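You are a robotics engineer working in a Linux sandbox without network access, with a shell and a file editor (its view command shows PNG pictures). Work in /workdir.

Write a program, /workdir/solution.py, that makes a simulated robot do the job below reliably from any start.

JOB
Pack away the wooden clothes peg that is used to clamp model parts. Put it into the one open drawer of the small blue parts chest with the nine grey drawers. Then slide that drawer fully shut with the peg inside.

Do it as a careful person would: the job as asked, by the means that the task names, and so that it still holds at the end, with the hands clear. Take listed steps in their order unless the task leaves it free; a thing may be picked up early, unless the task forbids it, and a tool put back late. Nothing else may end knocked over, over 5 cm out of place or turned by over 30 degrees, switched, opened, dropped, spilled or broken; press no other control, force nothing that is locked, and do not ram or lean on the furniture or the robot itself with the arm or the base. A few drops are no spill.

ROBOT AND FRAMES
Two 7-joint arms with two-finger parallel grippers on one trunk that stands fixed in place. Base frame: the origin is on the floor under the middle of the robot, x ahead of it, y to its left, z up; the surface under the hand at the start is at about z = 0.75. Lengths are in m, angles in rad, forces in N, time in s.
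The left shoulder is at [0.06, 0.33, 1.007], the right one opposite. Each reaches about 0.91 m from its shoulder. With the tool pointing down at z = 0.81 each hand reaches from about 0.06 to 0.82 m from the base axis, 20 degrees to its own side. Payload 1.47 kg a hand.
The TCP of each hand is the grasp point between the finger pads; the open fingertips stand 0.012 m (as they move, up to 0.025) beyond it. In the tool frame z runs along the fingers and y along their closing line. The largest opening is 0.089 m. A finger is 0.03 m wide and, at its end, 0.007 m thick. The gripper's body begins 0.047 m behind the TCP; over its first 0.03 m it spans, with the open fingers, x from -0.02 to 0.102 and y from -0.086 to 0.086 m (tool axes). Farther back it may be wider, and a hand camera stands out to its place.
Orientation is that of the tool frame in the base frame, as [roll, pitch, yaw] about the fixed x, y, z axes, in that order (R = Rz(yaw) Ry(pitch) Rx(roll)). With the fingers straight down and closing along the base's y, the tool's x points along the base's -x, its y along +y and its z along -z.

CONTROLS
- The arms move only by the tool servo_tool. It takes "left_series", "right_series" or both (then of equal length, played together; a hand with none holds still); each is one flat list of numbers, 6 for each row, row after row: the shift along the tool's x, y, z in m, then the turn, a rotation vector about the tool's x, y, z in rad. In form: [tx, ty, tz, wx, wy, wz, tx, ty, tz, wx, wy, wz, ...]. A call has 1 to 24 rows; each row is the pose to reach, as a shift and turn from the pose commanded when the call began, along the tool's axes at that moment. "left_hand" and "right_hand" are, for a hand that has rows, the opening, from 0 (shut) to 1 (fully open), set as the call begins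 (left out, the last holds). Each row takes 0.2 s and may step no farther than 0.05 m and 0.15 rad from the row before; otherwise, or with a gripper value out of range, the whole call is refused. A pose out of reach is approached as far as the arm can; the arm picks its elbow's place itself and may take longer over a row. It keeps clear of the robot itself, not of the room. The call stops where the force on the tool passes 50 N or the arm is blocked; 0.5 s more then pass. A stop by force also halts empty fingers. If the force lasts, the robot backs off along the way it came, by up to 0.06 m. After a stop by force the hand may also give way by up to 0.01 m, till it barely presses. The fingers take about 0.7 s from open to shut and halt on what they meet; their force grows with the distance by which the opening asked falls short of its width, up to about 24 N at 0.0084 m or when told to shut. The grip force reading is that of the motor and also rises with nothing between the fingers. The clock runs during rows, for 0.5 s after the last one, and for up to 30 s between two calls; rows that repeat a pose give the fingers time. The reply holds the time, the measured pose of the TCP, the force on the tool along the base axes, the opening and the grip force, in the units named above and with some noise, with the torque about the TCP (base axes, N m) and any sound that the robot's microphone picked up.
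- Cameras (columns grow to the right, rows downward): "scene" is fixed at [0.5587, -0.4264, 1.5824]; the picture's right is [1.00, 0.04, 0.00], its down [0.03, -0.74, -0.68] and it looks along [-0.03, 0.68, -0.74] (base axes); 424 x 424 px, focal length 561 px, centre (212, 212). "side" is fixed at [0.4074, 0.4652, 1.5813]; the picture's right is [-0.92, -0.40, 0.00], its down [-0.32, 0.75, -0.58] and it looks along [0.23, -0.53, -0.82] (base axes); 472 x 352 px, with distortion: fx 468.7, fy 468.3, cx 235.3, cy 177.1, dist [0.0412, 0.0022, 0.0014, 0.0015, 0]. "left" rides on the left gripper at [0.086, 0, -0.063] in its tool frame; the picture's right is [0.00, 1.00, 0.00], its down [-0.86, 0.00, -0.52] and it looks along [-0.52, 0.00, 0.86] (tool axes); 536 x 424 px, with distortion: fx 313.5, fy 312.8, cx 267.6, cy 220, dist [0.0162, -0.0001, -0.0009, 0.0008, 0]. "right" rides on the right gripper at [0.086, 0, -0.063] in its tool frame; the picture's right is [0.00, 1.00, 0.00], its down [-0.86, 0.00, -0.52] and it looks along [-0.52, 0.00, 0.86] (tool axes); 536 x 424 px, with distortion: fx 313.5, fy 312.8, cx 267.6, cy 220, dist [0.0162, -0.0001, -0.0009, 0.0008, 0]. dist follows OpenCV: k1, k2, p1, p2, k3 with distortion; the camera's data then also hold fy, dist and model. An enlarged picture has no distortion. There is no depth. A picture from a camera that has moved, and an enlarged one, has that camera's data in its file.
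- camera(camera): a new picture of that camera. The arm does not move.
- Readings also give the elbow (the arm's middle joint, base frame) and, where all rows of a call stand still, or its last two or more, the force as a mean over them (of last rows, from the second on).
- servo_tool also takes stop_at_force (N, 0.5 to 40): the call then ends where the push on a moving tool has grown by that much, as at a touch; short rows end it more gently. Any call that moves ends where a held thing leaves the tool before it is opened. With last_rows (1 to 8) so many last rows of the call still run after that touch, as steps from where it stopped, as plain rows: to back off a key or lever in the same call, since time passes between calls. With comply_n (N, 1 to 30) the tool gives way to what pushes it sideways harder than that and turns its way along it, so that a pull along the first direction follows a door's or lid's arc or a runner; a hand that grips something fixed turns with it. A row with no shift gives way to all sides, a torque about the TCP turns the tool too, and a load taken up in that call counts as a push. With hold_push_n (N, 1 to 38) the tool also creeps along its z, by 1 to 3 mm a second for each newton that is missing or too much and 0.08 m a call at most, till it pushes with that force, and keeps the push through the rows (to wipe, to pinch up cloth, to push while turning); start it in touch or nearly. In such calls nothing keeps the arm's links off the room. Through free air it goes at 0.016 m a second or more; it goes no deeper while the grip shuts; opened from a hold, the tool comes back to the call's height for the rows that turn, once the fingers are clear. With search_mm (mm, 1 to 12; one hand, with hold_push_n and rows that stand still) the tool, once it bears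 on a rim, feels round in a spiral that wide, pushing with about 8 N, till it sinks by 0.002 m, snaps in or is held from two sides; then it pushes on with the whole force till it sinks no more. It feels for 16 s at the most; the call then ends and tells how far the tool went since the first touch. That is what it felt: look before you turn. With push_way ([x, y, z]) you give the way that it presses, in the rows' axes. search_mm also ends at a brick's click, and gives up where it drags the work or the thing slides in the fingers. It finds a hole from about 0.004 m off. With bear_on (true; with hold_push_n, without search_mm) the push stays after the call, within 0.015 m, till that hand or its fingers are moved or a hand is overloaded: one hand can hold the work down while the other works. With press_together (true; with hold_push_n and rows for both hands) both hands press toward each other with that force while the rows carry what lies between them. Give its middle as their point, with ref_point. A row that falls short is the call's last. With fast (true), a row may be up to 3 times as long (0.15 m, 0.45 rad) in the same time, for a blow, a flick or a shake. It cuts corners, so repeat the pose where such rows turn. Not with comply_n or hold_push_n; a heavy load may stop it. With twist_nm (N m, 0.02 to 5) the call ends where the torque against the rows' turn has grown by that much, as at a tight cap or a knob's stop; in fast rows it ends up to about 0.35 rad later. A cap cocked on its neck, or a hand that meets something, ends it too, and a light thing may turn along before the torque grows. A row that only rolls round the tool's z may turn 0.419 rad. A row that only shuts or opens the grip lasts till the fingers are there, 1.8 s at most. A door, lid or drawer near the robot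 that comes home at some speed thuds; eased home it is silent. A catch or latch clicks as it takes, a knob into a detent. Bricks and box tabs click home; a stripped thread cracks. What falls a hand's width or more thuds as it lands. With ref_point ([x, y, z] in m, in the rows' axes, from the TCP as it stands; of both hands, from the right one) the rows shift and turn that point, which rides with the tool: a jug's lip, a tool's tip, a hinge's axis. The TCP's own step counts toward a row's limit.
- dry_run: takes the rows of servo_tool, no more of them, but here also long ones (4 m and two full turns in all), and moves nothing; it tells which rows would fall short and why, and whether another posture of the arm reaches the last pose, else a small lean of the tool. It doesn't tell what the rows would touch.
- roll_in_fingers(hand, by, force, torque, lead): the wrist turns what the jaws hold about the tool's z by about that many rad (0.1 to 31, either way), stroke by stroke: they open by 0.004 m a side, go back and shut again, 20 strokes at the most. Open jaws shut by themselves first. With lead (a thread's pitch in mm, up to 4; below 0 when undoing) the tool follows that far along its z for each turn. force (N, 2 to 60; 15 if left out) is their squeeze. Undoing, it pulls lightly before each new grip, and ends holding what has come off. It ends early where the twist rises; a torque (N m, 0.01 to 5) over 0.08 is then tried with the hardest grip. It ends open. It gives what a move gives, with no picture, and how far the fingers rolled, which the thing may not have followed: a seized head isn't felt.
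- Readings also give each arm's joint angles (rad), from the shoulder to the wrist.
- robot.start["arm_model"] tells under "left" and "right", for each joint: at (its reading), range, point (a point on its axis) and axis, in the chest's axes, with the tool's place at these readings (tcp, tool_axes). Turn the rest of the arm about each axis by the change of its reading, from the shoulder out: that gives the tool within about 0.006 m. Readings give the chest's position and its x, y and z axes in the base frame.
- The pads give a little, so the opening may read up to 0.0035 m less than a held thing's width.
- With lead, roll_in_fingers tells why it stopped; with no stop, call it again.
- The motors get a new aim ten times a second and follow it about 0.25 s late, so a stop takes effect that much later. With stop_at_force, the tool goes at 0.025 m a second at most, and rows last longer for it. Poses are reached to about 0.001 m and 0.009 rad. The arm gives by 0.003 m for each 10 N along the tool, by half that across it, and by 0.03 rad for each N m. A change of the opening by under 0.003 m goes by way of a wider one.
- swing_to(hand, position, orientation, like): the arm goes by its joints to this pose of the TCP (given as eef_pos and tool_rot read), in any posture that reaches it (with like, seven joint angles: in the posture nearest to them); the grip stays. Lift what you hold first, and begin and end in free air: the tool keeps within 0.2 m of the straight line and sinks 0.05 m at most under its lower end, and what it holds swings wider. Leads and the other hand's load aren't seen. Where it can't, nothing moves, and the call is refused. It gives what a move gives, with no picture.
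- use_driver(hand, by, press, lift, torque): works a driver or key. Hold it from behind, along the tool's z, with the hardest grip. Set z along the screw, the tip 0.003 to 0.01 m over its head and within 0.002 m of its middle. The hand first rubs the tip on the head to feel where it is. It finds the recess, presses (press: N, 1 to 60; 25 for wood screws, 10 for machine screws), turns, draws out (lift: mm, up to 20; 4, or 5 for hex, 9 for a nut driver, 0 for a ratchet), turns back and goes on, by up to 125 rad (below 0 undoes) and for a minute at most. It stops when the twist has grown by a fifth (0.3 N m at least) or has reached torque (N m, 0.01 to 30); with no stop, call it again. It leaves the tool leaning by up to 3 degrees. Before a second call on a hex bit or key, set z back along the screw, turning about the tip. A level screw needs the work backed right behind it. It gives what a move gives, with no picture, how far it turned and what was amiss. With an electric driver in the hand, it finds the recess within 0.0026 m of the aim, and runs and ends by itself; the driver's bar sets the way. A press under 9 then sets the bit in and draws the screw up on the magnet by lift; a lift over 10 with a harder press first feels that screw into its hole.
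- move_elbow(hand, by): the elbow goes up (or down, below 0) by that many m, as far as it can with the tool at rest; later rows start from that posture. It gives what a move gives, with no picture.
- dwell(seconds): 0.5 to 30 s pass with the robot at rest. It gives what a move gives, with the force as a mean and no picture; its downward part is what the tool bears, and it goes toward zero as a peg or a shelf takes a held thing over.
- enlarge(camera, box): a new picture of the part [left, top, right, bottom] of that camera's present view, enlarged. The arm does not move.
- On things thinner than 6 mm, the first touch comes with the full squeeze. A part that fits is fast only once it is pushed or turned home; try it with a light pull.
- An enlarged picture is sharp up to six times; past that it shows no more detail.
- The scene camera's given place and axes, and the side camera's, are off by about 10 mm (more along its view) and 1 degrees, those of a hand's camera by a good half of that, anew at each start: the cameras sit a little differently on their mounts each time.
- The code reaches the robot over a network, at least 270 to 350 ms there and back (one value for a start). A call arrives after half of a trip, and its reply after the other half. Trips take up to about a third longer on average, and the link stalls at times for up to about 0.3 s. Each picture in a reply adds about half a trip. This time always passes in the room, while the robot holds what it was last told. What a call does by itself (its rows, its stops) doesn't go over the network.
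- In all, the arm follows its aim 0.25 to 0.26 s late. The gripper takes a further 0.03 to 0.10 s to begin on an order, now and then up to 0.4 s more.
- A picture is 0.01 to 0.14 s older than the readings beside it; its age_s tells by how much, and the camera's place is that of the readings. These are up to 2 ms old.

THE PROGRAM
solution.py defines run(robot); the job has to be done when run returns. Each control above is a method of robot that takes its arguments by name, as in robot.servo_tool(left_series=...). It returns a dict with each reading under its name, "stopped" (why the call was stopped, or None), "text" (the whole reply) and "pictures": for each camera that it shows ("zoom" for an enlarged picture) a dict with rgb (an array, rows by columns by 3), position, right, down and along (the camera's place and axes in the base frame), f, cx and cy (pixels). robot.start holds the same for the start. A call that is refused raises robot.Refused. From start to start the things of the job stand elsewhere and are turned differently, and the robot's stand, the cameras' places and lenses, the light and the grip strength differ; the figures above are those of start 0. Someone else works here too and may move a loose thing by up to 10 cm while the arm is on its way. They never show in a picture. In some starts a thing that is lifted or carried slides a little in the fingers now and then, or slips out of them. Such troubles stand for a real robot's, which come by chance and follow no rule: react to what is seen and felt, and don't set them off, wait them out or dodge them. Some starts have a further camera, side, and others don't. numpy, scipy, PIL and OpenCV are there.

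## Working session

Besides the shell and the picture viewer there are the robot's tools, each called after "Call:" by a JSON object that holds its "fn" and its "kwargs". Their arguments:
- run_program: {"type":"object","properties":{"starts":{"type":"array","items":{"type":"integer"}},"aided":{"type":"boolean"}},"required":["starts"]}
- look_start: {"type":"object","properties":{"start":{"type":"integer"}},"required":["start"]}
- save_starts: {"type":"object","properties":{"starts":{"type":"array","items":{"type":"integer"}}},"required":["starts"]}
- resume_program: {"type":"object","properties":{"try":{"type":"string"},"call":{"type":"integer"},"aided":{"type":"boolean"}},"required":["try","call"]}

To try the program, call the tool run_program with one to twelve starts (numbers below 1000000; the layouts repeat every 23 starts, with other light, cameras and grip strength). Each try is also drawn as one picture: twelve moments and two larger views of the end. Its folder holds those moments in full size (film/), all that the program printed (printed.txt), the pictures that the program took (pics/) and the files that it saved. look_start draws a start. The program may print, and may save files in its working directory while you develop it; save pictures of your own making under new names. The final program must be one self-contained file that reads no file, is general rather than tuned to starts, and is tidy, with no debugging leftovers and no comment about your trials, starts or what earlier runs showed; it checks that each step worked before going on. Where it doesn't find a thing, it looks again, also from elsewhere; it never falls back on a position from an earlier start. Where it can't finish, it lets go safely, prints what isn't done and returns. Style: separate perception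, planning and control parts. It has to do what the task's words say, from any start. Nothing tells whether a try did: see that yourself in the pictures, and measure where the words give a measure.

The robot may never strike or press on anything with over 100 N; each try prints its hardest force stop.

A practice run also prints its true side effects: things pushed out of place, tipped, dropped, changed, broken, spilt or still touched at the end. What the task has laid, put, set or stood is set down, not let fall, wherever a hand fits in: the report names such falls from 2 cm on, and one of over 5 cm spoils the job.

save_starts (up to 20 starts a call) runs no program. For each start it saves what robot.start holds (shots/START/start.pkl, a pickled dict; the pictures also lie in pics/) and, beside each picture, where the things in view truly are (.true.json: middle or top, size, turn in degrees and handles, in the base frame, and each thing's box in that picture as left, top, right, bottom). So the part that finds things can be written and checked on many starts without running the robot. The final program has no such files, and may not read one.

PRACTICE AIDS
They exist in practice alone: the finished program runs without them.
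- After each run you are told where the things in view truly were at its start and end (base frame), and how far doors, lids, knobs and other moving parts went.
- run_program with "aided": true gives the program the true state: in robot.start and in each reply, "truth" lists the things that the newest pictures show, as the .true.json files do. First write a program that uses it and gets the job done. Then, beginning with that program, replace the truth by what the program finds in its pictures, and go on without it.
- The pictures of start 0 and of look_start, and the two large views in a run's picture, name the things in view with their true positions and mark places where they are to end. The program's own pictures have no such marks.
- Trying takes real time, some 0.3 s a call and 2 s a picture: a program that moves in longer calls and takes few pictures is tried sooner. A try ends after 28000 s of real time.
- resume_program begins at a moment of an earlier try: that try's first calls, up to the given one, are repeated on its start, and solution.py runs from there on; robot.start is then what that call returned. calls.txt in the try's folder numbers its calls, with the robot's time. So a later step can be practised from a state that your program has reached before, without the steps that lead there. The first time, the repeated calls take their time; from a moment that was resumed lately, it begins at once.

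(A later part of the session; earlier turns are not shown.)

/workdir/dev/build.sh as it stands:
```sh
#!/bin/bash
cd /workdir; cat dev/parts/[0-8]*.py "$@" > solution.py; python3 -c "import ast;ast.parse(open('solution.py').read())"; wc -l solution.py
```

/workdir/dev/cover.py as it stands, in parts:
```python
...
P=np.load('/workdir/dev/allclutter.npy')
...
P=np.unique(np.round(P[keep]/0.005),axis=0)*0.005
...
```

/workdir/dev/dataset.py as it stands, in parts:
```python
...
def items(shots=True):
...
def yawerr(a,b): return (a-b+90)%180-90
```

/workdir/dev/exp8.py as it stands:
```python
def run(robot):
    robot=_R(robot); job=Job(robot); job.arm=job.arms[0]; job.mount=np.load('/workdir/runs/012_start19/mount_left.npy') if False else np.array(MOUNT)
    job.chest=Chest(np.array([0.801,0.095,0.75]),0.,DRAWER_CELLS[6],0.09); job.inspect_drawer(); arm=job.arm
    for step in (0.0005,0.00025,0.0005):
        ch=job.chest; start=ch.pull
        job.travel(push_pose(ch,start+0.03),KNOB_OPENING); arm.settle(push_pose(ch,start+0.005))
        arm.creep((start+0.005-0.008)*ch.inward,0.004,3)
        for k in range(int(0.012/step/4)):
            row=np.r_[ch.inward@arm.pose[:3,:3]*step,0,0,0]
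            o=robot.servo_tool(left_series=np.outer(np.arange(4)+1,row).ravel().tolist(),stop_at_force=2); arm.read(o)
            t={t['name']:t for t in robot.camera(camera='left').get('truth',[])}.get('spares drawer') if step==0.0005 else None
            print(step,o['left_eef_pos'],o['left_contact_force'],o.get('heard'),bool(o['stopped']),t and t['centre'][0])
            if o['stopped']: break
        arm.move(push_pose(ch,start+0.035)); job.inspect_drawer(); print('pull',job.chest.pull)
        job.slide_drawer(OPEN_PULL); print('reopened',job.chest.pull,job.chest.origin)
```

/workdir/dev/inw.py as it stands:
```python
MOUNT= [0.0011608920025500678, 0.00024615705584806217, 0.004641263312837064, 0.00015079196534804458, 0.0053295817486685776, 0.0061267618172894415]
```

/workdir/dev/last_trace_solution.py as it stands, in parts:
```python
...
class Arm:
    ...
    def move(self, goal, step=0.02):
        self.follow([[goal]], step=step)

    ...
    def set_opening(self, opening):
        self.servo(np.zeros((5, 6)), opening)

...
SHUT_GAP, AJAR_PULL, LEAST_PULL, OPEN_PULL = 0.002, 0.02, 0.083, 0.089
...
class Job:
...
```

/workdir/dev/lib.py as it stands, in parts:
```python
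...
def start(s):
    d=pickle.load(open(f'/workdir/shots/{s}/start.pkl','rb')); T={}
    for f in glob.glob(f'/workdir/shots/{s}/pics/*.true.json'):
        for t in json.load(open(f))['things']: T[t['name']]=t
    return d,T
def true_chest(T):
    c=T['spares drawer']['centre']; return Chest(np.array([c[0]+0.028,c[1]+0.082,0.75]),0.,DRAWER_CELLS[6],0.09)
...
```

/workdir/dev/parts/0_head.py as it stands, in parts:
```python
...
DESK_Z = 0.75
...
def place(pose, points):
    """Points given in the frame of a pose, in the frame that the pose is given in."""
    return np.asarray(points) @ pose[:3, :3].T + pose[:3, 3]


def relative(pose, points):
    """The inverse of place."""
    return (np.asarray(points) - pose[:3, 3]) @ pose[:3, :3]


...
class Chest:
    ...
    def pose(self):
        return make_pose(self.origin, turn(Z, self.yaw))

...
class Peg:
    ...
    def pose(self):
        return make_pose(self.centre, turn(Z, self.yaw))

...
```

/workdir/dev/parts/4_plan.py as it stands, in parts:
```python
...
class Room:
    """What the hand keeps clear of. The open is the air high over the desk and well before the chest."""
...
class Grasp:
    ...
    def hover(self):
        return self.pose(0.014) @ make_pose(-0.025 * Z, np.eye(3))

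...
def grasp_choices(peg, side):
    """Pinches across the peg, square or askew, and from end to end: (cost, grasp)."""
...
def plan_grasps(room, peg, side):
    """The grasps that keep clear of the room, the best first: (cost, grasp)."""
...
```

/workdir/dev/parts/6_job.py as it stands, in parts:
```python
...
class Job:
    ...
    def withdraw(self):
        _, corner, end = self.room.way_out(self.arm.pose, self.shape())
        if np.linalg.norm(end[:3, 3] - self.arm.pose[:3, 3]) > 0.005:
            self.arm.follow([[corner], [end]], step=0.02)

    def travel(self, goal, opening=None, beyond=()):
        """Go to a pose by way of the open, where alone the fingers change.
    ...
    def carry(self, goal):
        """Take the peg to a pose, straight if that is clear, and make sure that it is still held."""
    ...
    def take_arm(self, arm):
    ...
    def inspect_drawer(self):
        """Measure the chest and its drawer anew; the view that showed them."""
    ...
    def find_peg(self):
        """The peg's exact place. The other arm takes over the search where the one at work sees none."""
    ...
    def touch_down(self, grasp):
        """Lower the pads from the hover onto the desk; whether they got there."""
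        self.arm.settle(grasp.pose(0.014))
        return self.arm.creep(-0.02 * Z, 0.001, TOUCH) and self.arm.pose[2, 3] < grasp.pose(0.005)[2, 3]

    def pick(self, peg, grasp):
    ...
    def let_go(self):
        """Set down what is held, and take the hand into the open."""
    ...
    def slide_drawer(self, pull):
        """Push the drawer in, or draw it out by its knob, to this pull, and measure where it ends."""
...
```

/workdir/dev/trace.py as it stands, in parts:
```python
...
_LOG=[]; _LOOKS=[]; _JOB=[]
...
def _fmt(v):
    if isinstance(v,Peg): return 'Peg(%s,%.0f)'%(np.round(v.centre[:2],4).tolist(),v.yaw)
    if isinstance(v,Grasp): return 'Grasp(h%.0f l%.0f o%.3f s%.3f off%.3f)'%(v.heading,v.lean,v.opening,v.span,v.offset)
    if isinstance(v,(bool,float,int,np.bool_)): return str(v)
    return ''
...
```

```bash
cd /workdir; cat > dev/mkhard.py <<'E'
from cover import *
import sys
# start -> target in the chest's frame
TARGETS=eval(sys.argv[1]); out={}
for s,(x,y,yaw) in TARGETS.items():
    d,T=start(s); ch=true_chest(T); q=Peg(place(ch.pose,[x,y,0.005]),yaw); cl=place(ch.pose,P); best=None
    for pull in (0.09,0.0):
        room=Room(replace(ch,pull=pull),cl)
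        for side in (1,-1):
            for c,g in plan_grasps(room,q,side):
                if g.span>0.02 or abs(yawerr(g.heading,yaw))<1:
                    if best is None or c<best[0]: best=(c,side,pull,g)
                    break
        if best: break
    exp=[next(plan_grasps(Room(ch,cl),q,side),(np.inf,None)) for side in (1,-1)]; e=min(exp,key=lambda a:a[0])[1]
    f=lambda g: g and 'h%.0f l%.0f o%.3f s%.3f off%.3f'%(g.heading,g.lean,g.opening,g.span,g.offset)
    print(s,(x,y,yaw),'place:',best and (best[1:3],f(best[3])),'expect:',f(e),file=sys.stderr)
    if best:
        g=best[3]; out[tuple(np.round(d['left_eef_pos'],3).tolist())]=(best[1],best[2],relative(ch.pose,g.spot).round(4).tolist(),float(g.heading),g.lean,float(g.opening),g.span,g.offset)
print('HARD=',out); print('CLUT=',P[P[:,1]>-0.36][::2].round(3).tolist())
E
cat > dev/hard.py <<'E'

# practice only: put the peg in an awkward place first
_around=Job.look_around
def _setup(self):
    _around(self)
    key=min(HARD,key=lambda k:np.linalg.norm(np.array(k)-self.robot.start['left_eef_pos']))
    side,pull,spot,heading,lean,opening,span,offset=HARD[key]
    arm=self.arms[0 if side==1 else 1]; self.take_arm(arm)
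    if pull<0.05: self.slide_drawer(0.003)
    down=Grasp(place(self.chest.pose,spot)*[1,1,0]+DESK_Z*Z,heading,lean,opening,span,offset)
    for _ in range(8):
        try:
            self.let_go(); peg=self.find_peg()
            gs=sorted([(c,g) for c,g in grasp_choices(peg,side) if (g.lean,g.span,g.offset)==(lean,span,offset)],key=lambda a:a[0])
            g=next(g for c,g in gs if self.travel(g.hover(),g.opening,[g.pose(-0.003)]))
            self.pick(peg,g); self.clutter=place(self.chest.pose,np.array(CLUT))
            self.carry(down.hover()); self.touch_down(replace(down,opening=span)); arm.set_opening(opening); self.grasp=None
            arm.move(down.hover(),step=0.01); self.withdraw(); break
        except Setback as e: print('setup:',e)
    if pull<0.05: self.inspect_drawer(); self.slide_drawer(OPEN_PULL)
    self.last_peg=Peg(down.spot+np.array([-0.05,0.04,0.005]),0); self.clutter=np.empty((0,3))
    _LOG.append('SETUP DONE')
Job.look_around=_setup
E
cd dev; python3 mkhard.py "{8:(-0.05,0.02,80),13:(-0.06,-0.08,90),20:(-0.06,-0.08,10),14:(-0.09,-0.16,88),7:(-0.13,-0.17,50),11:(-0.09,-0.05,130),16:(-0.28,-0.24,90),22:(-0.06,-0.16,100)}" > inw.py; cd ..; dev/build.sh dev/trace.py dev/inw.py dev/hard.py
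```

```text
1329 solution.py8 (-0.05, 0.02, 80) place: ((1, 0.09), 'h-10 l42 o0.089 s0.072 off0.000') expect: h-10 l42 o0.089 s0.072 off0.000
13 (-0.06, -0.08, 90) place: ((1, 0.0), 'h0 l42 o0.089 s0.072 off0.000') expect: None
20 (-0.06, -0.08, 10) place: ((1, 0.0), 'h10 l35 o0.034 s0.012 off0.000') expect: None
14 (-0.09, -0.16, 88) place: ((1, 0.09), 'h-2 l42 o0.089 s0.072 off0.000') expect: h-2 l42 o0.089 s0.072 off0.000
7 (-0.13, -0.17, 50) place: ((-1, 0.09), 'h-40 l42 o0.089 s0.072 off0.000') expect: h20 l35 o0.059 s0.012 off0.000
11 (-0.09, -0.05, 130) place: ((1, 0.0), 'h130 l0 o0.034 s0.012 off-0.014') expect: h-35 l42 o0.045 s0.012 off0.014
16 (-0.28, -0.24, 90) place: ((-1, 0.09), 'h-90 l35 o0.034 s0.012 off0.000') expect: h-90 l35 o0.034 s0.012 off0.000
22 (-0.06, -0.16, 100) place: None expect: None
```

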